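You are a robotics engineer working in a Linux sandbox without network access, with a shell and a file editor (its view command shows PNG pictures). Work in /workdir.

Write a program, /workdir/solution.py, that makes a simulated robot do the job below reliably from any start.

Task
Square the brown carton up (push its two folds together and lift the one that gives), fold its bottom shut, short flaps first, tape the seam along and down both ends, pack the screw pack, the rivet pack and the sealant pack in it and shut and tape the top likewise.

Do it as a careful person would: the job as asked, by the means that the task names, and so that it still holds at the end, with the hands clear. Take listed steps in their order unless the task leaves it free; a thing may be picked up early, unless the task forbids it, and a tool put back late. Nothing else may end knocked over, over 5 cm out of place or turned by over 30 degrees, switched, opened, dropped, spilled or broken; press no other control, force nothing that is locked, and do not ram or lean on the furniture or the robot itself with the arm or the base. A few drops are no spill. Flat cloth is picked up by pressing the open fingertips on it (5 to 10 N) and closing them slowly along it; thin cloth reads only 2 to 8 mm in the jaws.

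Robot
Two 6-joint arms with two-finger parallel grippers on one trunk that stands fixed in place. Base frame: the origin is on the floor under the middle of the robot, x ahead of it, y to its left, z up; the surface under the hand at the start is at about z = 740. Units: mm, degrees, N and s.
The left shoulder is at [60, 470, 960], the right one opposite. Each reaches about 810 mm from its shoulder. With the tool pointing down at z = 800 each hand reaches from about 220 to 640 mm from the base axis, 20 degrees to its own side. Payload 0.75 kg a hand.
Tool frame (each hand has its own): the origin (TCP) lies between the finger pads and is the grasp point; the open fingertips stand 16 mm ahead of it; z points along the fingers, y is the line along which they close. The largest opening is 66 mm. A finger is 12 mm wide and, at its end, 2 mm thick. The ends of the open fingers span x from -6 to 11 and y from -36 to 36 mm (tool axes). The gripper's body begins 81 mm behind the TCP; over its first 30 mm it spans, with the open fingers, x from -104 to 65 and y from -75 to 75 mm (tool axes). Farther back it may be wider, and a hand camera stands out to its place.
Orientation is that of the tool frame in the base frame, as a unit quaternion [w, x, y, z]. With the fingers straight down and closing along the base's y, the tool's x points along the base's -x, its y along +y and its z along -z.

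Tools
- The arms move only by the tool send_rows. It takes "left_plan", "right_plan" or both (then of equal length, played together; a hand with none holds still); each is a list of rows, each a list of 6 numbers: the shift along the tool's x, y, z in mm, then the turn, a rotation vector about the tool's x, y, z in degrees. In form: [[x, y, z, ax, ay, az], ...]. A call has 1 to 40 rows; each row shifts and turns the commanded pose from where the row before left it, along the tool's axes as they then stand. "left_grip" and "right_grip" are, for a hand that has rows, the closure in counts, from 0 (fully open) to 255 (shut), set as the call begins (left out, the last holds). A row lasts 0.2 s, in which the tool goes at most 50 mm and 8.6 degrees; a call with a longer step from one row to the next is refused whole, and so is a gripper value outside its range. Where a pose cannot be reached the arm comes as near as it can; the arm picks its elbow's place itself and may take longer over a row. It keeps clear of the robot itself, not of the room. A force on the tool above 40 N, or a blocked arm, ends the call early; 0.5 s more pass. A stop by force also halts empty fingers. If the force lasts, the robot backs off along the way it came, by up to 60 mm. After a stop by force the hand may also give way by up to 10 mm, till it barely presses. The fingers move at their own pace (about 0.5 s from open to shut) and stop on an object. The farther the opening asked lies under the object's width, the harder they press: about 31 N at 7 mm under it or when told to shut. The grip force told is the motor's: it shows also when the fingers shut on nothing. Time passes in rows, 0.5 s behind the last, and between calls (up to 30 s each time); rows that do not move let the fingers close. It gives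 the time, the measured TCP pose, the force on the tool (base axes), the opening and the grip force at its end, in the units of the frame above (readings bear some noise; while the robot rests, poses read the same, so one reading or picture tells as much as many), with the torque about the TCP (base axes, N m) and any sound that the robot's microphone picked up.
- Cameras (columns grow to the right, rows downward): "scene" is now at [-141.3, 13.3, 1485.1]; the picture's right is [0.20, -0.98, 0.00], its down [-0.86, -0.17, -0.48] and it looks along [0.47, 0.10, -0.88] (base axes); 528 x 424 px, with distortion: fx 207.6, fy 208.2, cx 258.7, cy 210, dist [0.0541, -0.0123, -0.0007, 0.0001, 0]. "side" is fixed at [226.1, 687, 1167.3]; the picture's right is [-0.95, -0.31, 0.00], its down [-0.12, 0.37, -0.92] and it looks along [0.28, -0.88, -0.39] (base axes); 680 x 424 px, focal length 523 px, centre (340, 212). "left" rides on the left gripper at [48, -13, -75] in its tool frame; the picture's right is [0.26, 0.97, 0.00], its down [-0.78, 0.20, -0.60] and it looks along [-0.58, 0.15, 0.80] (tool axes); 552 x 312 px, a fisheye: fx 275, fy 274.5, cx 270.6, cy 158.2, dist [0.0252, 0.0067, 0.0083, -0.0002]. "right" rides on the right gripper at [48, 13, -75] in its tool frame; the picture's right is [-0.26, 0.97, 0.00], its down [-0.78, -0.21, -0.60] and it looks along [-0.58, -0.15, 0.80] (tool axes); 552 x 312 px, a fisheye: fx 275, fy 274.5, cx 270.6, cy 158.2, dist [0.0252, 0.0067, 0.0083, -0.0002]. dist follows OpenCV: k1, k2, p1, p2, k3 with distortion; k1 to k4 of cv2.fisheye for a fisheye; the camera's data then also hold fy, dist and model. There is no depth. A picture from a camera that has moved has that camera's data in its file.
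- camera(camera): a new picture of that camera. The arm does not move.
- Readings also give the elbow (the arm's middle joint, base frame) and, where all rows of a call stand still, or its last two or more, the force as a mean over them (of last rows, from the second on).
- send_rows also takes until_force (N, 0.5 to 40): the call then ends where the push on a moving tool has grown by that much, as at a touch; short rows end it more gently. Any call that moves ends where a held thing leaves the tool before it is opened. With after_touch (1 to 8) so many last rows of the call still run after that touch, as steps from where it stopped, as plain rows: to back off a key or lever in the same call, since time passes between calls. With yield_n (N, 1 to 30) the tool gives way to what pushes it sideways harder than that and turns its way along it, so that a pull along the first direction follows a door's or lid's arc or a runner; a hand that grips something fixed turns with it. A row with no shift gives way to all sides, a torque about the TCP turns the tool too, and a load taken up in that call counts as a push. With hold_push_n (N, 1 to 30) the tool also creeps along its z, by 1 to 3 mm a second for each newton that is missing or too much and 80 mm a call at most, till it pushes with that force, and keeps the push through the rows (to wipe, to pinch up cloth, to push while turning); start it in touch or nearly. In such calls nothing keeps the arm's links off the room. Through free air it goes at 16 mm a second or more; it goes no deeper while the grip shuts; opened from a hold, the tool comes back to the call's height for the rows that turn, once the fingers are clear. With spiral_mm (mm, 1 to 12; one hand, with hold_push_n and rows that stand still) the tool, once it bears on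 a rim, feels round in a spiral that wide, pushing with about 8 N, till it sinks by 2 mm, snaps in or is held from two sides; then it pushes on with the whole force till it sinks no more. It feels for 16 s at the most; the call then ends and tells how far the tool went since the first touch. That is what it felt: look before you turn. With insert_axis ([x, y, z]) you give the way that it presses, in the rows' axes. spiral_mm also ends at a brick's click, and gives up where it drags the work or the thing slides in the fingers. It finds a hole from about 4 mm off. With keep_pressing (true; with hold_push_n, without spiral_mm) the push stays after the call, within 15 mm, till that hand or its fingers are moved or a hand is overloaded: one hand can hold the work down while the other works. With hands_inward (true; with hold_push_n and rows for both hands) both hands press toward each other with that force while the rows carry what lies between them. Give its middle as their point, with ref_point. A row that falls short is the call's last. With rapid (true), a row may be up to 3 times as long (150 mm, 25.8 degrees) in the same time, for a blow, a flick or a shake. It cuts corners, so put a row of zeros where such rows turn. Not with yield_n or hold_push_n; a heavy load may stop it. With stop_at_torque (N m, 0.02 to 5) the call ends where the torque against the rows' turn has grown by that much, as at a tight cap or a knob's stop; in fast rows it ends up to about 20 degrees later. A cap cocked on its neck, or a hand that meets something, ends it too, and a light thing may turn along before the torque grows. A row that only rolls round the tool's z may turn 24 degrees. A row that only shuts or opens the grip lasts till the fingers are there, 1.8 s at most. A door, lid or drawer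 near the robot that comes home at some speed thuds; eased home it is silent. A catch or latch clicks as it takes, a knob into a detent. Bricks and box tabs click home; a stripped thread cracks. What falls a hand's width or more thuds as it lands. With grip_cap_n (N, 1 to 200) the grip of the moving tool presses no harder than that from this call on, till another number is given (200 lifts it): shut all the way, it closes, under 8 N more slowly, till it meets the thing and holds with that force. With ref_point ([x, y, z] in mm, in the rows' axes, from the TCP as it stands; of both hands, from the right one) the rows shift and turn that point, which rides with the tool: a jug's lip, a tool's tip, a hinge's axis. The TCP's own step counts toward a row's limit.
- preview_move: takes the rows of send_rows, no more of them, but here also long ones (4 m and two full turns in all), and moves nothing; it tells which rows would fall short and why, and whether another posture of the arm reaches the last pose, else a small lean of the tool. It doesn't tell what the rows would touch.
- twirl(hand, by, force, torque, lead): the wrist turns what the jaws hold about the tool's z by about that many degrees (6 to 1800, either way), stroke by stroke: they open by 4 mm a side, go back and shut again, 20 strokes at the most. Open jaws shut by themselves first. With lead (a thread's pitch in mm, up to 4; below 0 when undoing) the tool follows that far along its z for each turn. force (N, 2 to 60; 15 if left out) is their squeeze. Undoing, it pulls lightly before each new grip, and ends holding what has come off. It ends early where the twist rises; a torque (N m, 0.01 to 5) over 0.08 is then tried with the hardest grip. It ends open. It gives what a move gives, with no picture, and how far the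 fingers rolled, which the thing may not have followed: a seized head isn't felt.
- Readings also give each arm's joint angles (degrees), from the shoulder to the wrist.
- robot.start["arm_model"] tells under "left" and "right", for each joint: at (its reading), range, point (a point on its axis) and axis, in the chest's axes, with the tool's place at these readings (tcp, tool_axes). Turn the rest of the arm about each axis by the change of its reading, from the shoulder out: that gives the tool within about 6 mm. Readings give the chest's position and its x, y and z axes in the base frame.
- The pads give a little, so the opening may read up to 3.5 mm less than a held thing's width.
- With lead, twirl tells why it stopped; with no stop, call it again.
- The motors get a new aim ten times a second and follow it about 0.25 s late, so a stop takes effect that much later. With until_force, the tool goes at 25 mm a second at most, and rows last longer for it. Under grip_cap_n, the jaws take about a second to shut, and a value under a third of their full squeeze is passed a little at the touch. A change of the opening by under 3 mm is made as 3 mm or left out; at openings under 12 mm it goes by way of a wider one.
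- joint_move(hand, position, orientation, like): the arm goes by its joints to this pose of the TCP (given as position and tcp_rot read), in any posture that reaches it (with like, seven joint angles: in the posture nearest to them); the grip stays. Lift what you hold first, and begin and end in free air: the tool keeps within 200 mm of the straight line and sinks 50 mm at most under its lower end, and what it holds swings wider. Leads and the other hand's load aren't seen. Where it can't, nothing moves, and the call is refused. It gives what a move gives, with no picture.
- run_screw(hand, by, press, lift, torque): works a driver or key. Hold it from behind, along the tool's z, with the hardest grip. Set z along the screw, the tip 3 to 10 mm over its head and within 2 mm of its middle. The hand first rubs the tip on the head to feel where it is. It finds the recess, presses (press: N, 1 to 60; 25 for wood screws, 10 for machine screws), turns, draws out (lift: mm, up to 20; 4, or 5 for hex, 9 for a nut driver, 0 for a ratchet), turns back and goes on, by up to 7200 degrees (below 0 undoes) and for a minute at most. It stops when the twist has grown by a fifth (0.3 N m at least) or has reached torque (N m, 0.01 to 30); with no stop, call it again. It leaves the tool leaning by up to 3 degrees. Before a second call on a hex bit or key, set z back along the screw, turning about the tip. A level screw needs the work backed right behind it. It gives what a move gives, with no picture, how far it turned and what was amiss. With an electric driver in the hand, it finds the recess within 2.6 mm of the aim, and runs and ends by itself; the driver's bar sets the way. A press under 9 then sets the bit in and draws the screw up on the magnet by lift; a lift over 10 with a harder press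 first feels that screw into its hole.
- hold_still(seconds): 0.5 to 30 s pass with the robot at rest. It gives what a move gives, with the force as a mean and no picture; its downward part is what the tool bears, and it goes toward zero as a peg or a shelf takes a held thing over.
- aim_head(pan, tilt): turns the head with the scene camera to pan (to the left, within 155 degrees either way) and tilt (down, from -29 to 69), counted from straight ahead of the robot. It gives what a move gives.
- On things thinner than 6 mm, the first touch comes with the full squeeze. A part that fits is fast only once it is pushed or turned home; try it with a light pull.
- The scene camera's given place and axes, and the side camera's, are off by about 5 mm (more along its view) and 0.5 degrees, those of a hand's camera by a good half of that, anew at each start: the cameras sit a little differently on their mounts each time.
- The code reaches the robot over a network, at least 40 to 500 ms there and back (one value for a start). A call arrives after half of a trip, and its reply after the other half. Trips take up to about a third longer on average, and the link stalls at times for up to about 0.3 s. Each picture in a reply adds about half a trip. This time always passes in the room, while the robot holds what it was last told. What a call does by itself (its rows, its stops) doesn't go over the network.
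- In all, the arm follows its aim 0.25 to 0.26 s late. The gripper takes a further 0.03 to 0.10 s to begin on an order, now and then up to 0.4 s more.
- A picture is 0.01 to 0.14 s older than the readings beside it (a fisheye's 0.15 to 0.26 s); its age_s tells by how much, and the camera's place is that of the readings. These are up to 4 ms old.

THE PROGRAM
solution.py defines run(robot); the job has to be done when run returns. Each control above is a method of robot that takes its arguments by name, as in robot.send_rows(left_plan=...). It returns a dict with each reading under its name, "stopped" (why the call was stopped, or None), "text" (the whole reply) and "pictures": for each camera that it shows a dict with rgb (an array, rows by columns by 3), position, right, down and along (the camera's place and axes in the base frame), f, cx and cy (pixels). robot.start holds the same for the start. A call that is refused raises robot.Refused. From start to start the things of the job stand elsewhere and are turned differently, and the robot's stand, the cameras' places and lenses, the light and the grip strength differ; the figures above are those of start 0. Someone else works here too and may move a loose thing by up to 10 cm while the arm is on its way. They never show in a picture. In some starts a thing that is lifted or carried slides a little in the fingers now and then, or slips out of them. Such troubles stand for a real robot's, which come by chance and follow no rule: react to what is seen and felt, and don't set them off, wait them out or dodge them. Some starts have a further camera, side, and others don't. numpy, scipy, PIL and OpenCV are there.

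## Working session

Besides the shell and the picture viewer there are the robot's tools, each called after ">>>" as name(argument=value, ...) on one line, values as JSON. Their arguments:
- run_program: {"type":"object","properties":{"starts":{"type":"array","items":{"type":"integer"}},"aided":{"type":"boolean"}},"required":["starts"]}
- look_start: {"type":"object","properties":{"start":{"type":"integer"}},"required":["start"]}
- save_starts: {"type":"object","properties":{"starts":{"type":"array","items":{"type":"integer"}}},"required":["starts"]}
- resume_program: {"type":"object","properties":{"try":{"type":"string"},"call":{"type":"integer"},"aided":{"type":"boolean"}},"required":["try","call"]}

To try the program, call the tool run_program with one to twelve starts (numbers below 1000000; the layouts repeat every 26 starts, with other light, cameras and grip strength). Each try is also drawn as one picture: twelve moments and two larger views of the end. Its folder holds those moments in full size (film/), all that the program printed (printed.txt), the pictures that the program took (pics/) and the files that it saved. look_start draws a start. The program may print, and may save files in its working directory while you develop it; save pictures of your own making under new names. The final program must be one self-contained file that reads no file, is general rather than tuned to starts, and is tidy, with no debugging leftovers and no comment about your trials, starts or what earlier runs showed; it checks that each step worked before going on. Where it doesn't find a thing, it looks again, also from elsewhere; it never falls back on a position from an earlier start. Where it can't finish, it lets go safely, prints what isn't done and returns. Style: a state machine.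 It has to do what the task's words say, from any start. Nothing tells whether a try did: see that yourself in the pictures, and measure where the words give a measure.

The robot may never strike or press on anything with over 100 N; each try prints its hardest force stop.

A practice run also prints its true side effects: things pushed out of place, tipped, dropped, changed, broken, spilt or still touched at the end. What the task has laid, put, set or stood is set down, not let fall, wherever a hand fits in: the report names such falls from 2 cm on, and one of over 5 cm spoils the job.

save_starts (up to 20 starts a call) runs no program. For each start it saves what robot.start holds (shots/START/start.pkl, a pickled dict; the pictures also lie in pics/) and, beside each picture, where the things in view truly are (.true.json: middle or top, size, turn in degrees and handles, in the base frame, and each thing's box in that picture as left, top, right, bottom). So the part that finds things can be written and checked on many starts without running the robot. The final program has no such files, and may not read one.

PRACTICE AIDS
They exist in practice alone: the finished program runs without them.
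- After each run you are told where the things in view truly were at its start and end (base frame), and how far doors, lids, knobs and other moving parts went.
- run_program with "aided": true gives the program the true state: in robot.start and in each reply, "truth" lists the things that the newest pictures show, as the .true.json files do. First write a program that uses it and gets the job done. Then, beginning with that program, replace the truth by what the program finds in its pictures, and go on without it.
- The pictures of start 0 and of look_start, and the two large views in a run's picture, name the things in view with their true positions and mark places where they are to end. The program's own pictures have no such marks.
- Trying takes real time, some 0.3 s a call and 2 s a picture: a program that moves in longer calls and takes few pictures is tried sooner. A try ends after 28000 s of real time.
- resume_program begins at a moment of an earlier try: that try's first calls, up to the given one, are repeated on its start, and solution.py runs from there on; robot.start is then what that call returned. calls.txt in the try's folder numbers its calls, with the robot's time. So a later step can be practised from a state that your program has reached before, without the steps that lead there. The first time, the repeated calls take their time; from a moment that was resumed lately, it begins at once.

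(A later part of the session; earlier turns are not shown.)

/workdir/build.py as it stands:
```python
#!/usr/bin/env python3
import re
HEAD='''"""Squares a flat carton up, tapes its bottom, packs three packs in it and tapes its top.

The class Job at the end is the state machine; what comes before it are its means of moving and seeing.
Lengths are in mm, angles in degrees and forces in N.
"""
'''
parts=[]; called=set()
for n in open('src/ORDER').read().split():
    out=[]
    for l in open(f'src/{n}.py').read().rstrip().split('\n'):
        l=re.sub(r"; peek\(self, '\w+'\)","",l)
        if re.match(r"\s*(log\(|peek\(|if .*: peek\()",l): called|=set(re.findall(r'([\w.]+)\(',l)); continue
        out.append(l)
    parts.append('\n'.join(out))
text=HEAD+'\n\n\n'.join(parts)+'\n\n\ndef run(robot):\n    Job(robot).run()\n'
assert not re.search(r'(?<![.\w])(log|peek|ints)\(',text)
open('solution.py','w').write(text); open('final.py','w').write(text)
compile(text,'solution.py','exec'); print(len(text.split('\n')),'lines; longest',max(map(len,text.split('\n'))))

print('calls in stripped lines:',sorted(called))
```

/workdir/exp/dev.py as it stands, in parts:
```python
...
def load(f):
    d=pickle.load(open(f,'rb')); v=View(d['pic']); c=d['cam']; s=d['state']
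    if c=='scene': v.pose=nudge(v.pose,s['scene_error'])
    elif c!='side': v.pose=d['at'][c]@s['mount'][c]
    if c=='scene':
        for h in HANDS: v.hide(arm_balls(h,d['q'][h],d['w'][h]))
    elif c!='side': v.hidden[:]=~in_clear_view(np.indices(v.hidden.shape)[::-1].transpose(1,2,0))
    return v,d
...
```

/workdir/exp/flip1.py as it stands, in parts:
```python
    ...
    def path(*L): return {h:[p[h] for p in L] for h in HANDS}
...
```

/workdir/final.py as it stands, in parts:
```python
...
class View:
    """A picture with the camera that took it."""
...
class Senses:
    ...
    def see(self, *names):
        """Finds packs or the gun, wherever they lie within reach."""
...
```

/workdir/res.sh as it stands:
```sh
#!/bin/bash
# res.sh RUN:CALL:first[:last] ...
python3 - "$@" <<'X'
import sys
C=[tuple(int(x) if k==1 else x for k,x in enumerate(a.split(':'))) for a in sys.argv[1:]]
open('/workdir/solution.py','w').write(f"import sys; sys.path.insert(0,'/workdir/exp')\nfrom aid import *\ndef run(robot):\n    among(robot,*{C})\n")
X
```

```bash
cd /workdir && ./res.sh 105_start228:217:fold_long >/dev/null; ./dry.py 2>&1 | tail -3; grep -a "^--\|^!!" /tmp/dry/log.txt | tr '\n' ' ' | cut -c1-600; python3 - <<'E'
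import sys,os; sys.path.insert(0,'/workdir/exp'); os.chdir('/tmp/dry')
from dev import *
class S(Senses):
    def __init__(s,v): s.v=v; s.things={}
    def views(s,p): yield s.v
import glob
bad=0;n=0
for f in sorted(glob.glob('/workdir/runs/105*/p0[4-9]?_scene.pkl'))[::2]+['/workdir/runs/105_start225/p117_scene.pkl','/workdir/runs/105_start225/p134_scene.pkl']:
    d=pickle.load(open(f,'rb')); v=View(d['pic']); s=S(v); name='sealant pack'
    if name not in d['truth']: continue
    n+=1
    try: s.see(name); e=np.linalg.norm((s.things[name].p-d['truth'][name]['centre'])[:2])
    except Trouble: e=999
    if e>20: print(f,e)
print(n)
E
./build.py | tail -2 | cut -c1-60
```

```text
t502 !! right table 3 lowest 814
t503 !! right table 5 lowest 823
dry ok, time 557
-- fold_long -- keep_shut -- fetch_gun -- seat_gun -- tape_right_end -- tape_seam -- tape_left_end -- return_gun -- check_seam -- tip_over -- set_upright -- pack -- check_contents -- pack -- check_contents -- pack -- check_contents -- fold_top -- fold_long -- keep_shut -- fetch_gun -- seat_gun -- tape_right_end -- tape_seam -- tape_left_end -- return_gun -- check_seam !! DONE 
/workdir/runs/105_start224/p060_scene.pkl 999
/workdir/runs/105_start31/p046_scene.pkl 20.034444543081964
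/workdir/runs/105_start31/p067_scene.pkl 20.22943791343455
/workdir/runs/105_start31/p082_scene.pkl 20.466970001338755
28
1725 lines; longest 169
calls in stripped lines: ['.mean', '.sum', 'arms.at', 'colou
```

```bash
cd /workdir && cp -r src src_bak16 && cp final.py final_107.py && cmp final.py solution.py && python3 -m pyflakes solution.py 2>&1 | head -3
```

```text
python3.13: No module named pyflakes
```

>>> run_program(starts=[248,249,250,251,252,253,254,255,256,257,258,259])

```text
start 248: the program ran to its end; ended at 1111 s after 437 calls; force stops 0; side effects: none; picture: runs/107_start248/film.png
truly, at the start (base frame, mm): brown carton middle [397.0, -245.0, 742.0], turned -20.0 degrees; screw pack middle [359.0, -44.0, 760.0], turned -115.0 degrees; brown carton inside top [382.0, -287.0, 828.0], turned -20.0 degrees; rivet pack middle [349.0, 72.0, 758.0], turned -84.0 degrees; sealant pack middle [522.0, -12.0, 757.0], turned 46.0 degrees; brown carton left bottom flap middle [334.0, -318.0, 749.0], turned to 0.0 degrees (shut 90.0, open 0.0); brown carton front bottom flap middle [365.0, -333.0, 742.0], turned to 0.0 degrees (shut 90.0, open 0.0); brown carton left wall middle [364.0, -233.0, 749.0], turned to 2.0 degrees (shut 90.0, open 0.0); brown carton back bottom flap middle [525.0, -391.0, 752.0], turned to 0.0 degrees (shut 90.0, open 0.0); brown carton back wall middle [557.0, -303.0, 752.0], turned to 178.0 degrees (shut 90.0, open 0.0); brown carton right bottom flap middle [559.0, -400.0, 745.0], turned to -0.0 degrees (shut 90.0, open 0.0); brown carton left top flap middle [395.0, -148.0, 749.0], turned to 0.0 degrees (shut 90.0, open 0.0); brown carton front top flap middle [429.0, -157.0, 742.0], turned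 to 0.0 degrees (shut 90.0, open 0.0); brown carton back top flap middle [589.0, -215.0, 752.0], turned to 0.0 degrees (shut 90.0, open 0.0); red tape gun middle [426.0, -662.0, 769.0], turned 4.0 degrees
truly, at the end (base frame, mm): brown carton middle [483.0, -134.0, 792.0], turned -75.0 degrees; screw pack middle [428.0, -100.0, 767.0], turned -160.0 degrees; brown carton inside top [399.0, -156.0, 748.0], turned -75.0 degrees; rivet pack middle [449.0, -203.0, 765.0], turned 16.0 degrees; sealant pack middle [369.0, -172.0, 764.0], turned 17.0 degrees; brown carton right top flap middle [419.0, -235.0, 839.0], turned to 90.0 degrees (shut 90.0, open 0.0); brown carton right wall middle [431.0, -277.0, 792.0], turned to 87.9 degrees (shut 90.0, open 0.0); brown carton back top flap middle [359.0, -173.0, 843.0], turned to 90.2 degrees (shut 90.0, open 0.0)
truly, parts that move: brown carton left bottom flap turns from 90 (shut) to 0 (open) degrees: 0 at the start, 0 to 110.9 on the way, 89.7 at the end; brown carton front bottom flap turns from 90 (shut) to 0 (open) degrees: 0 at the start, -0.6 to 90.3 on the way, 90 at the end; brown carton left wall turns from 90 (shut) to 0 (open) degrees: 2 at the start, 2 to 90.2 on the way, 87.9 at the end; brown carton back bottom flap turns from 90 (shut) to 0 (open) degrees: 0 at the start, -8.2 to 90.3 on the way, 90 at the end; brown carton back wall turns from 90 (shut) to 0 (open) degrees: 178 at the start, 89.8 to 178 on the way, 92.1 at the end; brown carton right bottom flap turns from 90 (shut) to 0 (open) degrees: -0 at the start, -1.2 to 109 on the way, 89.7 at the end; brown carton left top flap turns from 90 (shut) to 0 (open) degrees: 0 at the start, -0.3 to 110.5 on the way, 90 at the end; brown carton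 front top flap turns from 90 (shut) to 0 (open) degrees: 0 at the start, -0.7 to 90.3 on the way, 90.3 at the end

start 249: the program ran to its end; ended at 1045 s after 387 calls; force stops 0; side effects: parcel screws is still touched; parcel rivets is still touched; parcel sealant is still touched; picture: runs/107_start249/film.png
truly, at the start (base frame, mm): screw pack middle [315.0, 122.0, 760.0], turned -13.0 degrees; brown carton inside top [412.0, -142.0, 828.0], turned -67.0 degrees; rivet pack middle [477.0, 241.0, 758.0], turned -86.0 degrees; sealant pack middle [491.0, 161.0, 757.0], turned -95.0 degrees; brown carton front bottom flap middle [366.0, -161.0, 742.0], turned to 0.0 degrees (shut 90.0, open 0.0); brown carton left bottom flap middle [356.0, -127.0, 749.0], turned to 0.0 degrees (shut 90.0, open 0.0); brown carton back bottom flap middle [431.0, -318.0, 752.0], turned to 0.0 degrees (shut 90.0, open 0.0); brown carton left wall middle [439.0, -92.0, 749.0], turned to 2.0 degrees (shut 90.0, open 0.0); brown carton back wall middle [518.0, -282.0, 752.0], turned to 178.0 degrees (shut 90.0, open 0.0); brown carton left top flap middle [522.0, -58.0, 749.0], turned to 0.0 degrees (shut 90.0, open 0.0); brown carton front top flap middle [539.0, -89.0, 742.0], turned to 0.0 degrees (shut 90.0, open 0.0); brown carton back top flap middle [605.0, -245.0, 752.0], turned to 0.0 degrees (shut 90.0, open 0.0); red tape gun middle [499.0, -526.0, 769.0], turned -9.0 degrees
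truly, at the end (base frame, mm): brown carton middle [503.0, -104.0, 876.0], turned -89.0 degrees; screw pack middle [76.0, -91.0, 853.0], turned -91.0 degrees; brown carton inside top [589.0, -102.0, 921.0], turned -89.0 degrees; rivet pack middle [80.0, -3.0, 851.0], turned -90.0 degrees; sealant pack middle [83.0, 86.0, 850.0], turned -91.0 degrees; red tape gun middle [499.0, -526.0, 769.0], turned -9.0 degrees; brown carton right bottom flap middle [591.0, -181.0, 929.0], turned to 82.8 degrees (shut 90.0, open 0.0); brown carton right wall middle [593.0, -223.0, 876.0], turned to 89.9 degrees (shut 90.0, open 0.0); brown carton front bottom flap middle [517.0, -103.0, 968.0], turned to 20.0 degrees (shut 90.0, open 0.0)
truly, parts that move: brown carton front bottom flap turns from 90 (shut) to 0 (open) degrees: 0 at the start, -1.2 to 44.6 on the way, 20 at the end; brown carton left bottom flap turns from 90 (shut) to 0 (open) degrees: 0 at the start, 0 to 108 on the way, 82.8 at the end; brown carton back bottom flap turns from 90 (shut) to 0 (open) degrees: 0 at the start, -8.4 to 42.7 on the way, 19.9 at the end; brown carton left wall turns from 90 (shut) to 0 (open) degrees: 2 at the start, 2 to 90.3 on the way, 89.9 at the end; brown carton back wall turns from 90 (shut) to 0 (open) degrees: 178 at the start, 89.7 to 178 on the way, 90.1 at the end; brown carton left top flap turns from 90 (shut) to 0 (open) degrees: 0 at the start, -0.4 to 0 on the way, -0.2 at the end; brown carton front top flap turns from 90 (shut) to 0 (open) degrees: 0 at the start, -0.5 to 17.5 on the way, 4 at the end; brown carton back top flap turns from 90 (shut) to 0 (open) degrees: 0 at the start, -4.6 to 2 on the way, 0.6 at the end
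keep_shut: the carton is not as it should be
fold_long: the right hand cannot get to [ 607. -282.  998.]
fold_long: the right hand cannot get to [ 618. -278.  998.]
fold_long: the right hand cannot get to [ 627. -276.  998.]
fold_long: the right hand cannot get to [ 636. -274.  998.]
fold_long: the right hand cannot get to [ 644. -271.  998.]
fold_long: the right hand cannot get to [ 650. -268.  998.]
fold_long: the right hand cannot get to [ 643. -270.  998.]
fold_long: the right hand cannot get to [ 659. -271.  998.]
fold_long: the right hand cannot get to [ 681. -268.  998.]
Not done: shutting and taping its bottom, packing the screw pack, packing the rivet pack, packing the sealant pack, shutting and taping its top

start 250: the program ran to its end; ended at 968 s after 433 calls; force stops 0; side effects: none; picture: runs/107_start250/film.png
truly, at the start (base frame, mm): brown carton middle [436.0, -211.0, 742.0], turned -94.0 degrees; screw pack middle [320.0, 26.0, 760.0], turned -114.0 degrees; brown carton inside top [392.0, -208.0, 828.0], turned -94.0 degrees; rivet pack middle [347.0, 119.0, 758.0], turned -107.0 degrees; sealant pack middle [514.0, 20.0, 757.0], turned -34.0 degrees; brown carton back wall middle [425.0, -381.0, 752.0], turned to 178.0 degrees (shut 90.0, open 0.0); brown carton back bottom flap middle [331.0, -374.0, 752.0], turned to 0.0 degrees (shut 90.0, open 0.0); brown carton right wall middle [423.0, -416.0, 745.0], turned to 2.0 degrees (shut 90.0, open 0.0); brown carton right bottom flap middle [333.0, -410.0, 745.0], turned to -0.0 degrees (shut 90.0, open 0.0); brown carton back top flap middle [519.0, -387.0, 752.0], turned to 0.0 degrees (shut 90.0, open 0.0); brown carton front bottom flap middle [343.0,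 -205.0, 742.0], turned to 0.0 degrees (shut 90.0, open 0.0); brown carton left wall middle [438.0, -176.0, 749.0], turned to 2.0 degrees (shut 90.0, open 0.0); brown carton left bottom flap middle [349.0, -170.0, 749.0], turned to 0.0 degrees (shut 90.0, open 0.0); brown carton front top flap middle [530.0, -217.0, 742.0], turned to 0.0 degrees (shut 90.0, open 0.0); brown carton left top flap middle [528.0, -182.0, 749.0], turned to 0.0 degrees (shut 90.0, open 0.0); red tape gun middle [390.0, -624.0, 769.0], turned 7.0 degrees
truly, at the end (base frame, mm): brown carton middle [490.0, -137.0, 792.0], turned -77.0 degrees; screw pack middle [432.0, -98.0, 767.0], turned -163.0 degrees; brown carton inside top [405.0, -157.0, 748.0], turned -77.0 degrees; rivet pack middle [454.0, -208.0, 765.0], turned -165.0 degrees; sealant pack middle [374.0, -165.0, 764.0], turned -167.0 degrees; brown carton right top flap middle [422.0, -237.0, 839.0], turned to 90.0 degrees (shut 90.0, open 0.0); brown carton right wall middle [433.0, -279.0, 792.0], turned to 87.8 degrees (shut 90.0, open 0.0); red tape gun middle [391.0, -631.0, 769.0], turned 7.0 degrees; brown carton back top flap middle [364.0, -173.0, 843.0], turned to 90.2 degrees (shut 90.0, open 0.0)
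truly, parts that move: brown carton back wall turns from 90 (shut) to 0 (open) degrees: 178 at the start, 88.9 to 178 on the way, 92.2 at the end; brown carton back bottom flap turns from 90 (shut) to 0 (open) degrees: 0 at the start, -8.4 to 90.3 on the way, 90 at the end; brown carton right wall turns from 90 (shut) to 0 (open) degrees: 2 at the start, 2 to 91.1 on the way, 87.8 at the end; brown carton right bottom flap turns from 90 (shut) to 0 (open) degrees: -0 at the start, -0.5 to 106.4 on the way, 89.7 at the end; brown carton back top flap turns from 90 (shut) to 0 (open) degrees: 0 at the start, -1.6 to 90.3 on the way, 90.2 at the end; brown carton front bottom flap turns from 90 (shut) to 0 (open) degrees: 0 at the start, -1.5 to 90.3 on the way, 90 at the end; brown carton left wall turns from 90 (shut) to 0 (open) degrees: 2 at the start, 2 to 91.1 on the way, 87.8 at the end; brown carton left bottom flap turns from 90 (shut) to 0 (open) degrees: 0 at the start, 0 to 98.7 on the way, 89.7 at the end

start 251: the program ran to its end; ended at 946 s after 428 calls; force stops 0; side effects: none; picture: runs/107_start251/film.png
truly, at the start (base frame, mm): brown carton middle [495.0, -259.0, 742.0], turned -110.0 degrees; screw pack middle [351.0, -55.0, 760.0], turned 163.0 degrees; brown carton inside top [453.0, -244.0, 828.0], turned -110.0 degrees; rivet pack middle [416.0, 86.0, 758.0], turned -93.0 degrees; sealant pack middle [526.0, -26.0, 757.0], turned 164.0 degrees; brown carton back bottom flap middle [348.0, -387.0, 752.0], turned to 0.0 degrees (shut 90.0, open 0.0); brown carton front bottom flap middle [406.0, -227.0, 742.0], turned to 0.0 degrees (shut 90.0, open 0.0); brown carton left bottom flap middle [422.0, -195.0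, 749.0], turned to 0.0 degrees (shut 90.0, open 0.0); brown carton right bottom flap middle [340.0, -421.0, 745.0], turned to -0.0 degrees (shut 90.0, open 0.0); brown carton back wall middle [436.0, -419.0, 752.0], turned to 178.0 degrees (shut 90.0, open 0.0); brown carton left wall middle [507.0, -226.0, 749.0], turned to 2.0 degrees (shut 90.0, open 0.0); brown carton back top flap middle [524.0, -451.0, 752.0], turned to 0.0 degrees (shut 90.0, open 0.0); brown carton front top flap middle [583.0, -292.0, 742.0], turned to 0.0 degrees (shut 90.0, open 0.0); brown carton left top flap middle [591.0, -257.0, 749.0], turned to 0.0 degrees (shut 90.0, open 0.0)
truly, at the end (base frame, mm): brown carton middle [489.0, -141.0, 792.0], turned -77.0 degrees; screw pack middle [440.0, -101.0, 767.0], turned -163.0 degrees; brown carton inside top [405.0, -160.0, 748.0], turned -77.0 degrees; rivet pack middle [453.0, -208.0, 765.0], turned -166.0 degrees; sealant pack middle [375.0, -163.0, 764.0], turned 12.0 degrees; brown carton right top flap middle [421.0, -240.0, 839.0], turned to 90.0 degrees (shut 90.0, open 0.0); brown carton right wall middle [432.0, -282.0, 792.0], turned to 87.8 degrees (shut 90.0, open 0.0); brown carton back top flap middle [364.0, -176.0, 843.0], turned to 90.2 degrees (shut 90.0, open 0.0)
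truly, parts that move: brown carton back bottom flap turns from 90 (shut) to 0 (open) degrees: 0 at the start, -9.1 to 90.3 on the way, 90 at the end; brown carton front bottom flap turns from 90 (shut) to 0 (open) degrees: 0 at the start, -1.3 to 90.3 on the way, 90 at the end; brown carton left bottom flap turns from 90 (shut) to 0 (open) degrees: 0 at the start, 0 to 106.7 on the way, 89.7 at the end; brown carton right bottom flap turns from 90 (shut) to 0 (open) degrees: -0 at the start, -1 to 109.8 on the way, 89.7 at the end; brown carton back wall turns from 90 (shut) to 0 (open) degrees: 178 at the start, 89 to 178 on the way, 92.2 at the end; brown carton left wall turns from 90 (shut) to 0 (open) degrees: 2 at the start, 2 to 90.9 on the way, 87.8 at the end; brown carton back top flap turns from 90 (shut) to 0 (open) degrees: 0 at the start, -1.6 to 90.3 on the way, 90.2 at the end; brown carton front top flap turns from 90 (shut) to 0 (open) degrees: 0 at the start, 0 to 90.3 on the way, 90.3 at the end

start 252: the program ran to its end; ended at 1052 s after 437 calls; force stops 0; side effects: none; picture: runs/107_start252/film.png
truly, at the start (base frame, mm): brown carton middle [449.0, -107.0, 742.0], turned -71.0 degrees; screw pack middle [339.0, 102.0, 760.0], turned 69.0 degrees; brown carton inside top [407.0, -122.0, 828.0], turned -71.0 degrees; rivet pack middle [458.0, 218.0, 758.0], turned -76.0 degrees; sealant pack middle [596.0, 115.0, 757.0], turned -71.0 degrees; brown carton front bottom flap middle [361.0, -138.0, 742.0], turned to 0.0 degrees (shut 90.0, open 0.0); brown carton left bottom flap middle [353.0, -104.0, 749.0], turned to 0.0 degrees (shut 90.0, open 0.0); brown carton back bottom flap middle [417.0, -299.0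, 752.0], turned to 0.0 degrees (shut 90.0, open 0.0); brown carton left wall middle [438.0, -74.0, 749.0], turned to 2.0 degrees (shut 90.0, open 0.0); brown carton back wall middle [506.0, -267.0, 752.0], turned to 178.0 degrees (shut 90.0, open 0.0); brown carton right bottom flap middle [433.0, -330.0, 745.0], turned to -0.0 degrees (shut 90.0, open 0.0); brown carton right wall middle [518.0, -301.0, 745.0], turned to 2.0 degrees (shut 90.0, open 0.0); brown carton front top flap middle [538.0, -76.0, 742.0], turned to 0.0 degrees (shut 90.0, open 0.0); brown carton left top flap middle [523.0, -44.0, 749.0], turned to 0.0 degrees (shut 90.0, open 0.0); brown carton back top flap middle [594.0, -236.0, 752.0], turned to 0.0 degrees (shut 90.0, open 0.0); brown carton right top flap middle [602.0, -271.0, 745.0], turned to -0.0 degrees (shut 90.0, open 0.0)
truly, at the end (base frame, mm): brown carton middle [483.0, -135.0, 792.0], turned -76.0 degrees; screw pack middle [426.0, -96.0, 767.0], turned 17.0 degrees; brown carton inside top [399.0, -156.0, 748.0], turned -76.0 degrees; rivet pack middle [445.0, -206.0, 765.0], turned 16.0 degrees; sealant pack middle [366.0, -166.0, 764.0], turned -165.0 degrees; brown carton right top flap middle [418.0, -235.0, 839.0], turned to 90.0 degrees (shut 90.0, open 0.0); red tape gun middle [475.0, -519.0, 769.0], turned -1.0 degrees; brown carton right wall middle [429.0, -276.0, 792.0], turned to 88.3 degrees (shut 90.0, open 0.0); brown carton back top flap middle [358.0, -171.0, 843.0], turned to 90.2 degrees (shut 90.0, open 0.0)
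truly, parts that move: brown carton front bottom flap turns from 90 (shut) to 0 (open) degrees: 0 at the start, -0.1 to 90.3 on the way, 90 at the end; brown carton left bottom flap turns from 90 (shut) to 0 (open) degrees: 0 at the start, 0 to 110.8 on the way, 89.7 at the end; brown carton back bottom flap turns from 90 (shut) to 0 (open) degrees: 0 at the start, -8.2 to 90.3 on the way, 90 at the end; brown carton left wall turns from 90 (shut) to 0 (open) degrees: 2 at the start, 2 to 91.3 on the way, 88.3 at the end; brown carton back wall turns from 90 (shut) to 0 (open) degrees: 178 at the start, 88.7 to 178 on the way, 91.7 at the end; brown carton right bottom flap turns from 90 (shut) to 0 (open) degrees: -0 at the start, -0 to 107.3 on the way, 89.7 at the end; brown carton right wall turns from 90 (shut) to 0 (open) degrees: 2 at the start, 2 to 91.3 on the way, 88.3 at the end; brown carton front top flap turns from 90 (shut) to 0 (open) degrees: 0 at the start, -0.7 to 90.3 on the way, 90.3 at the end

start 253: the program ran to its end; ended at 924 s after 420 calls; force stops 0; side effects: none; picture: runs/107_start253/film.png
truly, at the start (base frame, mm): brown carton middle [513.0, -264.0, 742.0], turned -76.0 degrees; screw pack middle [304.0, -59.0, 760.0], turned -160.0 degrees; brown carton inside top [470.0, -275.0, 828.0], turned -76.0 degrees; rivet pack middle [415.0, 69.0, 758.0], turned -105.0 degrees; sealant pack middle [519.0, -39.0, 757.0], turned 173.0 degrees; brown carton back bottom flap middle [463.0, -451.0, 752.0], turned to 0.0 degrees (shut 90.0, open 0.0); brown carton right bottom flap middle [475.0, -485.0, 745.0], turned to -0.0 degrees (shut 90.0, open 0.0); brown carton back wall middle [554.0, -429.0,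 752.0], turned to 178.0 degrees (shut 90.0, open 0.0); brown carton front bottom flap middle [422.0, -286.0, 742.0], turned to 0.0 degrees (shut 90.0, open 0.0); brown carton right wall middle [563.0, -463.0, 745.0], turned to 2.0 degrees (shut 90.0, open 0.0); red tape gun middle [378.0, -654.0, 769.0], turned -9.0 degrees; brown carton left bottom flap middle [418.0, -251.0, 749.0], turned to 0.0 degrees (shut 90.0, open 0.0); brown carton left wall middle [505.0, -230.0, 749.0], turned to 2.0 degrees (shut 90.0, open 0.0); brown carton back top flap middle [645.0, -406.0, 752.0], turned to 0.0 degrees (shut 90.0, open 0.0); brown carton right top flap middle [650.0, -442.0, 745.0], turned to -0.0 degrees (shut 90.0, open 0.0); brown carton front top flap middle [605.0, -242.0, 742.0], turned to 0.0 degrees (shut 90.0, open 0.0)
truly, at the end (base frame, mm): brown carton middle [480.0, -136.0, 792.0], turned -76.0 degrees; screw pack middle [423.0, -99.0, 767.0], turned -162.0 degrees; brown carton inside top [395.0, -158.0, 748.0], turned -76.0 degrees; rivet pack middle [443.0, -203.0, 765.0], turned -165.0 degrees; sealant pack middle [363.0, -171.0, 764.0], turned -166.0 degrees; brown carton right top flap middle [414.0, -238.0, 839.0], turned to 90.0 degrees (shut 90.0, open 0.0); brown carton right wall middle [426.0, -279.0, 792.0], turned to 87.8 degrees (shut 90.0, open 0.0); brown carton back top flap middle [355.0, -175.0, 843.0], turned to 90.2 degrees (shut 90.0, open 0.0)
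truly, parts that move: brown carton back bottom flap turns from 90 (shut) to 0 (open) degrees: 0 at the start, -8.3 to 90.3 on the way, 90 at the end; brown carton right bottom flap turns from 90 (shut) to 0 (open) degrees: -0 at the start, -0 to 104.5 on the way, 89.7 at the end; brown carton back wall turns from 90 (shut) to 0 (open) degrees: 178 at the start, 88.8 to 178 on the way, 92.2 at the end; brown carton front bottom flap turns from 90 (shut) to 0 (open) degrees: 0 at the start, -0.8 to 90.3 on the way, 90 at the end; brown carton right wall turns from 90 (shut) to 0 (open) degrees: 2 at the start, 2 to 91.2 on the way, 87.8 at the end; brown carton left bottom flap turns from 90 (shut) to 0 (open) degrees: 0 at the start, 0 to 111.3 on the way, 89.7 at the end; brown carton left wall turns from 90 (shut) to 0 (open) degrees: 2 at the start, 2 to 91.2 on the way, 87.8 at the end; brown carton back top flap turns from 90 (shut) to 0 (open) degrees: 0 at the start, -1.2 to 90.3 on the way, 90.2 at the end

start 254: the program ran to its end; ended at 957 s after 443 calls; force stops 0; side effects: none; picture: runs/107_start254/film.png
truly, at the start (base frame, mm): brown carton middle [403.0, -225.0, 742.0], turned -104.0 degrees; screw pack middle [308.0, 17.0, 760.0], turned 162.0 degrees; brown carton inside top [359.0, -215.0, 828.0], turned -104.0 degrees; rivet pack middle [362.0, 123.0, 758.0], turned -94.0 degrees; sealant pack middle [499.0, 42.0, 757.0], turned 33.0 degrees; brown carton back wall middle [362.0, -390.0, 752.0], turned to 178.0 degrees (shut 90.0, open 0.0); brown carton back top flap middle [453.0, -413.0, 752.0], turned to 0.0 degrees (shut 90.0, open 0.0); brown carton back bottom flap middle [271.0, -368.0, 752.0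], turned to 0.0 degrees (shut 90.0, open 0.0); brown carton front top flap middle [494.0, -248.0, 742.0], turned to 0.0 degrees (shut 90.0, open 0.0); brown carton left wall middle [411.0, -191.0, 749.0], turned to 2.0 degrees (shut 90.0, open 0.0); brown carton left top flap middle [498.0, -213.0, 749.0], turned to 0.0 degrees (shut 90.0, open 0.0); brown carton front bottom flap middle [311.0, -203.0, 742.0], turned to 0.0 degrees (shut 90.0, open 0.0); brown carton left bottom flap middle [324.0, -170.0, 749.0], turned to 0.0 degrees (shut 90.0, open 0.0); red tape gun middle [394.0, -617.0, 769.0], turned 12.0 degrees; carton leaflet middle [704.0, -226.0, 873.0], turned -87.0 degrees
truly, at the end (base frame, mm): brown carton middle [480.0, -137.0, 792.0], turned -78.0 degrees; screw pack middle [422.0, -96.0, 767.0], turned -163.0 degrees; brown carton inside top [395.0, -155.0, 748.0], turned -78.0 degrees; rivet pack middle [444.0, -206.0, 765.0], turned 13.0 degrees; sealant pack middle [364.0, -169.0, 764.0], turned -167.0 degrees; brown carton right top flap middle [411.0, -235.0, 839.0], turned to 90.0 degrees (shut 90.0, open 0.0); brown carton right wall middle [421.0, -277.0, 792.0], turned to 87.8 degrees (shut 90.0, open 0.0); red tape gun middle [394.0, -622.0, 769.0], turned 11.0 degrees
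truly, parts that move: brown carton back wall turns from 90 (shut) to 0 (open) degrees: 178 at the start, 90.7 to 178 on the way, 92.2 at the end; brown carton back top flap turns from 90 (shut) to 0 (open) degrees: 0 at the start, -2.7 to 90.3 on the way, 90.2 at the end; brown carton back bottom flap turns from 90 (shut) to 0 (open) degrees: 0 at the start, -8.6 to 90.3 on the way, 90 at the end; brown carton front top flap turns from 90 (shut) to 0 (open) degrees: 0 at the start, 0 to 90.3 on the way, 90.3 at the end; brown carton left wall turns from 90 (shut) to 0 (open) degrees: 2 at the start, 2 to 89.3 on the way, 87.8 at the end; brown carton left top flap turns from 90 (shut) to 0 (open) degrees: 0 at the start, -0.2 to 100.7 on the way, 90 at the end; brown carton front bottom flap turns from 90 (shut) to 0 (open) degrees: 0 at the start, -1.1 to 90.3 on the way, 90 at the end; brown carton left bottom flap turns from 90 (shut) to 0 (open) degrees: 0 at the start, 0 to 99.3 on the way, 89.7 at the end
clear_bench: the rivet pack has not come along

start 255: the program ran to its end; ended at 930 s after 436 calls; force stops 0; side effects: none; picture: runs/107_start255/film.png
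truly, at the start (base frame, mm): screw pack middle [380.0, 103.0, 760.0], turned -5.0 degrees; brown carton inside top [424.0, -123.0, 828.0], turned -100.0 degrees; rivet pack middle [458.0, 229.0, 758.0], turned -88.0 degrees; sealant pack middle [559.0, 137.0, 757.0], turned 1.0 degrees; brown carton left bottom flap middle [385.0, -81.0, 749.0], turned to 0.0 degrees (shut 90.0, open 0.0); brown carton front bottom flap middle [375.0, -115.0, 742.0], turned to 0.0 degrees (shut 90.0, open 0.0); brown carton left wall middle [474.0, -97.0, 749.0], turned to 2.0 degrees (shut 90.0, open 0.0); brown carton back bottom flap middle [346.0, -282.0, 752.0], turned to 0.0 degrees (shut 90.0, open 0.0); brown carton back wall middle [438.0, -298.0, 752.0], turned to 178.0 degrees (shut 90.0, open 0.0); brown carton left top flap middle [562.0, -112.0, 749.0], turned to 0.0 degrees (shut 90.0, open 0.0); brown carton front top flap middle [560.0, -147.0, 742.0], turned to 0.0 degrees (shut 90.0, open 0.0); brown carton back top flap middle [531.0, -315.0, 752.0], turned to 0.0 degrees (shut 90.0, open 0.0)
truly, at the end (base frame, mm): brown carton middle [487.0, -136.0, 792.0], turned -77.0 degrees; rivet pack middle [451.0, -205.0, 765.0], turned -166.0 degrees; sealant pack middle [371.0, -167.0, 764.0], turned 15.0 degrees; brown carton right top flap middle [420.0, -236.0, 839.0], turned to 90.0 degrees (shut 90.0, open 0.0); red tape gun middle [494.0, -519.0, 769.0], turned 7.0 degrees; brown carton right wall middle [431.0, -277.0, 792.0], turned to 87.8 degrees (shut 90.0, open 0.0)
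truly, parts that move: brown carton left bottom flap turns from 90 (shut) to 0 (open) degrees: 0 at the start, 0 to 103.2 on the way, 89.7 at the end; brown carton front bottom flap turns from 90 (shut) to 0 (open) degrees: 0 at the start, -0.1 to 90.3 on the way, 90 at the end; brown carton left wall turns from 90 (shut) to 0 (open) degrees: 2 at the start, 2 to 91.3 on the way, 87.8 at the end; brown carton back bottom flap turns from 90 (shut) to 0 (open) degrees: 0 at the start, -8.7 to 90.3 on the way, 90 at the end; brown carton back wall turns from 90 (shut) to 0 (open) degrees: 178 at the start, 88.7 to 178 on the way, 92.2 at the end; brown carton left top flap turns from 90 (shut) to 0 (open) degrees: 0 at the start, -0.4 to 100.8 on the way, 90 at the end; brown carton front top flap turns from 90 (shut) to 0 (open) degrees: 0 at the start, 0 to 90.3 on the way, 90.3 at the end; brown carton back top flap turns from 90 (shut) to 0 (open) degrees: 0 at the start, -2.8 to 90.3 on the way, 90.2 at the end

start 256: the program ran to its end; ended at 1003 s after 417 calls; force stops 0; side effects: none; picture: runs/107_start256/film.png
truly, at the start (base frame, mm): brown carton middle [337.0, -125.0, 742.0], turned -68.0 degrees; screw pack middle [326.0, 148.0, 760.0], turned -61.0 degrees; brown carton inside top [295.0, -142.0, 828.0], turned -68.0 degrees; rivet pack middle [425.0, 275.0, 758.0], turned -95.0 degrees; sealant pack middle [475.0, 166.0, 757.0], turned -85.0 degrees; brown carton back wall middle [399.0, -283.0, 752.0], turned to 178.0 degrees (shut 90.0, open 0.0); brown carton left wall middle [324.0, -93.0, 749.0], turned to 2.0 degrees (shut 90.0, open 0.0); brown carton front top flap middle [424.0, -91.0, 742.0], turned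 to 0.0 degrees (shut 90.0, open 0.0); brown carton back top flap middle [486.0, -249.0, 752.0], turned to 0.0 degrees (shut 90.0, open 0.0); brown carton left top flap middle [407.0, -60.0, 749.0], turned to 0.0 degrees (shut 90.0, open 0.0); brown carton front bottom flap middle [249.0, -160.0, 742.0], turned to 0.0 degrees (shut 90.0, open 0.0); brown carton back bottom flap middle [312.0, -318.0, 752.0], turned to 0.0 degrees (shut 90.0, open 0.0); brown carton left bottom flap middle [240.0, -126.0, 749.0], turned to 0.0 degrees (shut 90.0, open 0.0); red tape gun middle [411.0, -460.0, 769.0], turned -9.0 degrees; carton leaflet middle [747.0, -43.0, 873.0], turned -110.0 degrees
truly, at the end (base frame, mm): brown carton middle [485.0, -137.0, 792.0], turned -76.0 degrees; screw pack middle [425.0, -103.0, 767.0], turned 19.0 degrees; brown carton inside top [401.0, -159.0, 748.0], turned -76.0 degrees; sealant pack middle [369.0, -175.0, 764.0], turned -165.0 degrees; red tape gun middle [405.0, -469.0, 769.0], turned -12.0 degrees; brown carton right top flap middle [420.0, -239.0, 839.0], turned to 90.0 degrees (shut 90.0, open 0.0); brown carton right wall middle [432.0, -280.0, 792.0], turned to 87.8 degrees (shut 90.0, open 0.0)
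truly, parts that move: brown carton back wall turns from 90 (shut) to 0 (open) degrees: 178 at the start, 90.2 to 178 on the way, 92.2 at the end; brown carton left wall turns from 90 (shut) to 0 (open) degrees: 2 at the start, 2 to 89.8 on the way, 87.8 at the end; brown carton front top flap turns from 90 (shut) to 0 (open) degrees: 0 at the start, 0 to 90.3 on the way, 90.3 at the end; brown carton back top flap turns from 90 (shut) to 0 (open) degrees: 0 at the start, -1.4 to 90.3 on the way, 90.2 at the end; brown carton left top flap turns from 90 (shut) to 0 (open) degrees: 0 at the start, -0.3 to 107.6 on the way, 90 at the end; brown carton front bottom flap turns from 90 (shut) to 0 (open) degrees: 0 at the start, -0.5 to 90.3 on the way, 90 at the end; brown carton back bottom flap turns from 90 (shut) to 0 (open) degrees: 0 at the start, -8.7 to 90.3 on the way, 90 at the end; brown carton left bottom flap turns from 90 (shut) to 0 (open) degrees: 0 at the start, 0 to 109.4 on the way, 89.7 at the end

start 257: the program ran to its end; ended at 964 s after 433 calls; force stops 0; side effects: none; picture: runs/107_start257/film.png
truly, at the start (base frame, mm): brown carton middle [426.0, -145.0, 742.0], turned -90.0 degrees; screw pack middle [327.0, 110.0, 760.0], turned -103.0 degrees; brown carton inside top [382.0, -145.0, 828.0], turned -90.0 degrees; rivet pack middle [467.0, 156.0, 758.0], turned -95.0 degrees; sealant pack middle [556.0, 111.0, 757.0], turned -10.0 degrees; brown carton left bottom flap middle [336.0, -110.0, 749.0], turned to 0.0 degrees (shut 90.0, open 0.0); brown carton front bottom flap middle [333.0, -145.0, 742.0], turned to 0.0 degrees (shut 90.0, open 0.0); brown carton left wall middle [426.0, -110.0, 749.0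], turned to 2.0 degrees (shut 90.0, open 0.0); brown carton back bottom flap middle [334.0, -315.0, 752.0], turned to 0.0 degrees (shut 90.0, open 0.0); brown carton back wall middle [427.0, -315.0, 752.0], turned to 178.0 degrees (shut 90.0, open 0.0); brown carton left top flap middle [516.0, -109.0, 749.0], turned to 0.0 degrees (shut 90.0, open 0.0); brown carton front top flap middle [520.0, -144.0, 742.0], turned to 0.0 degrees (shut 90.0, open 0.0); brown carton back top flap middle [521.0, -314.0, 752.0], turned to 0.0 degrees (shut 90.0, open 0.0)
truly, at the end (base frame, mm): brown carton middle [493.0, -135.0, 792.0], turned -76.0 degrees; screw pack middle [431.0, -101.0, 767.0], turned -166.0 degrees; brown carton inside top [409.0, -155.0, 748.0], turned -76.0 degrees; rivet pack middle [455.0, -206.0, 765.0], turned 14.0 degrees; sealant pack middle [377.0, -164.0, 764.0], turned -168.0 degrees; brown carton right top flap middle [427.0, -235.0, 839.0], turned to 90.0 degrees (shut 90.0, open 0.0); red tape gun middle [447.0, -573.0, 769.0], turned 15.0 degrees; brown carton right wall middle [438.0, -277.0, 792.0], turned to 87.8 degrees (shut 90.0, open 0.0); brown carton back top flap middle [368.0, -172.0, 843.0], turned to 90.2 degrees (shut 90.0, open 0.0)
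truly, parts that move: brown carton left bottom flap turns from 90 (shut) to 0 (open) degrees: 0 at the start, 0 to 108.7 on the way, 89.7 at the end; brown carton front bottom flap turns from 90 (shut) to 0 (open) degrees: 0 at the start, -1.3 to 90.3 on the way, 90 at the end; brown carton left wall turns from 90 (shut) to 0 (open) degrees: 2 at the start, 2 to 90 on the way, 87.8 at the end; brown carton back bottom flap turns from 90 (shut) to 0 (open) degrees: 0 at the start, -8.7 to 90.3 on the way, 90 at the end; brown carton back wall turns from 90 (shut) to 0 (open) degrees: 178 at the start, 90 to 178 on the way, 92.2 at the end; brown carton left top flap turns from 90 (shut) to 0 (open) degrees: 0 at the start, -0.2 to 106.2 on the way, 90 at the end; brown carton front top flap turns from 90 (shut) to 0 (open) degrees: 0 at the start, -0.4 to 90.3 on the way, 90.3 at the end; brown carton back top flap turns from 90 (shut) to 0 (open) degrees: 0 at the start, -1.9 to 90.3 on the way, 90.2 at the end

start 258: the program ran to its end; ended at 1020 s after 469 calls; force stops 0; side effects: none; picture: runs/107_start258/film.png
truly, at the start (base frame, mm): screw pack middle [326.0, 44.0, 760.0], turned -74.0 degrees; brown carton inside top [443.0, -232.0, 828.0], turned -91.0 degrees; rivet pack middle [446.0, 109.0, 758.0], turned -69.0 degrees; sealant pack middle [503.0, -4.0, 757.0], turned -122.0 degrees; brown carton front bottom flap middle [394.0, -231.0, 742.0], turned to 0.0 degrees (shut 90.0, open 0.0); brown carton back bottom flap middle [392.0, -401.0, 752.0], turned to 0.0 degrees (shut 90.0, open 0.0); brown carton left bottom flap middle [398.0, -196.0, 749.0], turned to 0.0 degrees (shut 90.0, open 0.0); brown carton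 right bottom flap middle [395.0, -436.0, 745.0], turned to -0.0 degrees (shut 90.0, open 0.0); brown carton left wall middle [488.0, -197.0, 749.0], turned to 2.0 degrees (shut 90.0, open 0.0); brown carton back wall middle [486.0, -402.0, 752.0], turned to 178.0 degrees (shut 90.0, open 0.0); brown carton right wall middle [485.0, -438.0, 745.0], turned to 2.0 degrees (shut 90.0, open 0.0); brown carton left top flap middle [578.0, -199.0, 749.0], turned to 0.0 degrees (shut 90.0, open 0.0); brown carton front top flap middle [582.0, -234.0, 742.0], turned to 0.0 degrees (shut 90.0, open 0.0); brown carton back top flap middle [580.0, -404.0, 752.0], turned to 0.0 degrees (shut 90.0, open 0.0); brown carton right top flap middle [575.0, -439.0, 745.0], turned to -0.0 degrees (shut 90.0, open 0.0)
truly, at the end (base frame, mm): brown carton middle [486.0, -144.0, 792.0], turned -78.0 degrees; screw pack middle [430.0, -97.0, 767.0], turned 19.0 degrees; brown carton inside top [401.0, -163.0, 748.0], turned -78.0 degrees; rivet pack middle [444.0, -218.0, 765.0], turned -164.0 degrees; sealant pack middle [367.0, -163.0, 764.0], turned 14.0 degrees; brown carton right top flap middle [417.0, -243.0, 839.0], turned to 90.0 degrees (shut 90.0, open 0.0); brown carton right wall middle [427.0, -285.0, 792.0], turned to 87.8 degrees (shut 90.0, open 0.0); red tape gun middle [435.0, -625.0, 769.0], turned -11.0 degrees; brown carton back top flap middle [360.0, -178.0, 843.0], turned to 90.2 degrees (shut 90.0, open 0.0)
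truly, parts that move: brown carton front bottom flap turns from 90 (shut) to 0 (open) degrees: 0 at the start, -1.4 to 90.3 on the way, 90 at the end; brown carton back bottom flap turns from 90 (shut) to 0 (open) degrees: 0 at the start, -7.8 to 90.3 on the way, 90 at the end; brown carton left bottom flap turns from 90 (shut) to 0 (open) degrees: 0 at the start, 0 to 109.8 on the way, 89.7 at the end; brown carton right bottom flap turns from 90 (shut) to 0 (open) degrees: -0 at the start, -0.2 to 113.3 on the way, 89.7 at the end; brown carton left wall turns from 90 (shut) to 0 (open) degrees: 2 at the start, 2 to 90.6 on the way, 87.8 at the end; brown carton back wall turns from 90 (shut) to 0 (open) degrees: 178 at the start, 89.4 to 178 on the way, 92.2 at the end; brown carton right wall turns from 90 (shut) to 0 (open) degrees: 2 at the start, 2 to 90.6 on the way, 87.8 at the end; brown carton left top flap turns from 90 (shut) to 0 (open) degrees: 0 at the start, -0.1 to 103.8 on the way, 90 at the end

start 259: the program ran to its end; ended at 1060 s after 419 calls; force stops 0; side effects: none; picture: runs/107_start259/film.png
truly, at the start (base frame, mm): brown carton middle [395.0, -190.0, 742.0], turned -84.0 degrees; screw pack middle [370.0, 16.0, 760.0], turned -106.0 degrees; brown carton inside top [351.0, -195.0, 828.0], turned -84.0 degrees; rivet pack middle [446.0, 127.0, 758.0], turned -90.0 degrees; sealant pack middle [515.0, 12.0, 757.0], turned -58.0 degrees; brown carton back wall middle [413.0, -359.0, 752.0], turned to 178.0 degrees (shut 90.0, open 0.0); brown carton back bottom flap middle [319.0, -369.0, 752.0], turned to 0.0 degrees (shut 90.0, open 0.0); brown carton left wall middle [391.0, -155.0, 749.0],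 turned to 2.0 degrees (shut 90.0, open 0.0); brown carton front bottom flap middle [302.0, -200.0, 742.0], turned to 0.0 degrees (shut 90.0, open 0.0); brown carton back top flap middle [506.0, -349.0, 752.0], turned to 0.0 degrees (shut 90.0, open 0.0); brown carton left bottom flap middle [302.0, -164.0, 749.0], turned to 0.0 degrees (shut 90.0, open 0.0); brown carton front top flap middle [488.0, -180.0, 742.0], turned to 0.0 degrees (shut 90.0, open 0.0); brown carton left top flap middle [481.0, -146.0, 749.0], turned to 0.0 degrees (shut 90.0, open 0.0); red tape gun middle [484.0, -628.0, 769.0], turned -1.0 degrees; carton leaflet middle [801.0, -185.0, 873.0], turned -103.0 degrees
truly, at the end (base frame, mm): brown carton middle [485.0, -135.0, 792.0], turned -76.0 degrees; screw pack middle [424.0, -98.0, 767.0], turned -161.0 degrees; brown carton inside top [400.0, -155.0, 748.0], turned -76.0 degrees; rivet pack middle [447.0, -210.0, 765.0], turned 15.0 degrees; sealant pack middle [367.0, -172.0, 764.0], turned -166.0 degrees; brown carton right top flap middle [418.0, -235.0, 839.0], turned to 90.0 degrees (shut 90.0, open 0.0); brown carton right wall middle [429.0, -277.0, 792.0], turned to 87.9 degrees (shut 90.0, open 0.0); brown carton back top flap middle [359.0, -171.0, 843.0], turned to 90.2 degrees (shut 90.0, open 0.0)
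truly, parts that move: brown carton back wall turns from 90 (shut) to 0 (open) degrees: 178 at the start, 89.9 to 178 on the way, 92.1 at the end; brown carton back bottom flap turns from 90 (shut) to 0 (open) degrees: 0 at the start, -8.2 to 90.3 on the way, 90 at the end; brown carton left wall turns from 90 (shut) to 0 (open) degrees: 2 at the start, 2 to 90.1 on the way, 87.9 at the end; brown carton front bottom flap turns from 90 (shut) to 0 (open) degrees: 0 at the start, -1.1 to 90.3 on the way, 90 at the end; brown carton back top flap turns from 90 (shut) to 0 (open) degrees: 0 at the start, -2.2 to 90.3 on the way, 90.2 at the end; brown carton left bottom flap turns from 90 (shut) to 0 (open) degrees: 0 at the start, 0 to 110.8 on the way, 89.7 at the end; brown carton front top flap turns from 90 (shut) to 0 (open) degrees: 0 at the start, -2.2 to 90.3 on the way, 90.3 at the end; brown carton left top flap turns from 90 (shut) to 0 (open) degrees: 0 at the start, -0.2 to 110.7 on the way, 90 at the end
```

```bash
cd /workdir; cat > exp/tapes.py <<'E'
# the pictures of both end walls after each taping, from clean runs
import sys,glob,json,cv2,numpy as np
rows=[]
for d in sorted(glob.glob(f'/workdir/runs/{sys.argv[1]}_*')):
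    T=[]
    for f in sorted(glob.glob(d+'/pics/*_left.json')+glob.glob(d+'/pics/*_right.json')):
        n=int(f.split('/')[-1][:3]); 
        if n>200 and 'left' in f:
            r=min((g for g in glob.glob(d+'/pics/*_right.png') if int(g.split('/')[-1][:3])>n),default=None)
            T+=[f[:-4]+'png',r]
    T=[cv2.resize(cv2.imread(f)[:230,110:440],None,fx=.5,fy=.5,interpolation=cv2.INTER_AREA) for f in T[-4:] if f]
    if len(T)==4:
        cv2.putText(T[0],d[-3:],(2,14),0,.5,(0,255,255),1); rows.append(np.hstack(T))
rows+=[rows[0]*0]*(len(rows)%2)
cv2.imwrite('/workdir/v/a.png',np.vstack([np.hstack(rows[k:k+2]) for k in range(0,len(rows),2)]))
E
python3 exp/tapes.py 107; ls runs/107_start249/pics | grep scene.png | tr '\n' ' ' | sed 's/_scene.png//g'; sed -n '170,215p' runs/107_start249/calls.txt | cut -c1-60 | awk '{printf "%s %s %s| ",$1,$2,substr($4,1,6)}'
```

```text
000 007 008 057 058 059 060 083 084 085 107 108 109 130 131 132 133 134 140 141 147 148 161 171 178 183 193 196 214 216 225 226 233 239 245 247 248 254 260 266 268 269 275 281 287 289 290 296 302 308 310 311 317 323 329 331 332 338 344 350 352 353 359 365 371 373 374 380 386 393 395 396 403 410 417 419 170 344.6 send_r| 171 346.2 send_r| 172 347.6 send_r| 173 349.6 send_r| 174 352.7 send_r| 175 360.4 send_r| 176 362.0 send_r| 177 362.9 send_r| 178 364.9 send_r| 179 367.3 send_r| 180 371.5 send_r| 181 375.7 send_r| 182 375.8 camera| 183 377.3 aim_he| 184 377.4 camera| 185 378.6 aim_he| 186 381.5 send_r| 187 382.5 hold_s| 188 382.6 camera| 189 385.3 send_r| 190 386.7 send_r| 191 389.1 send_r| 192 392.9 send_r| 193 392.9 camera| 194 394.1 camera| 195 399.3 send_r| 196 403.5 send_r| 197 408.7 send_r| 198 410.5 send_r| 199 415.8 send_r| 200 415.9 camera| 201 421.5 send_r| 202 425.7 send_r| 203 430.6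 send_r| 204 432.2 send_r| 205 437.4 send_r| 206 437.5 camera| 207 443.1 send_r| 208 447.3 send_r| 209 452.3 send_r| 210 453.9 send_r| 211 459.2 send_r| 212 459.3 camera| 213 460.5 send_r| 214 460.5 camera| 215 461.6 camera| 
```

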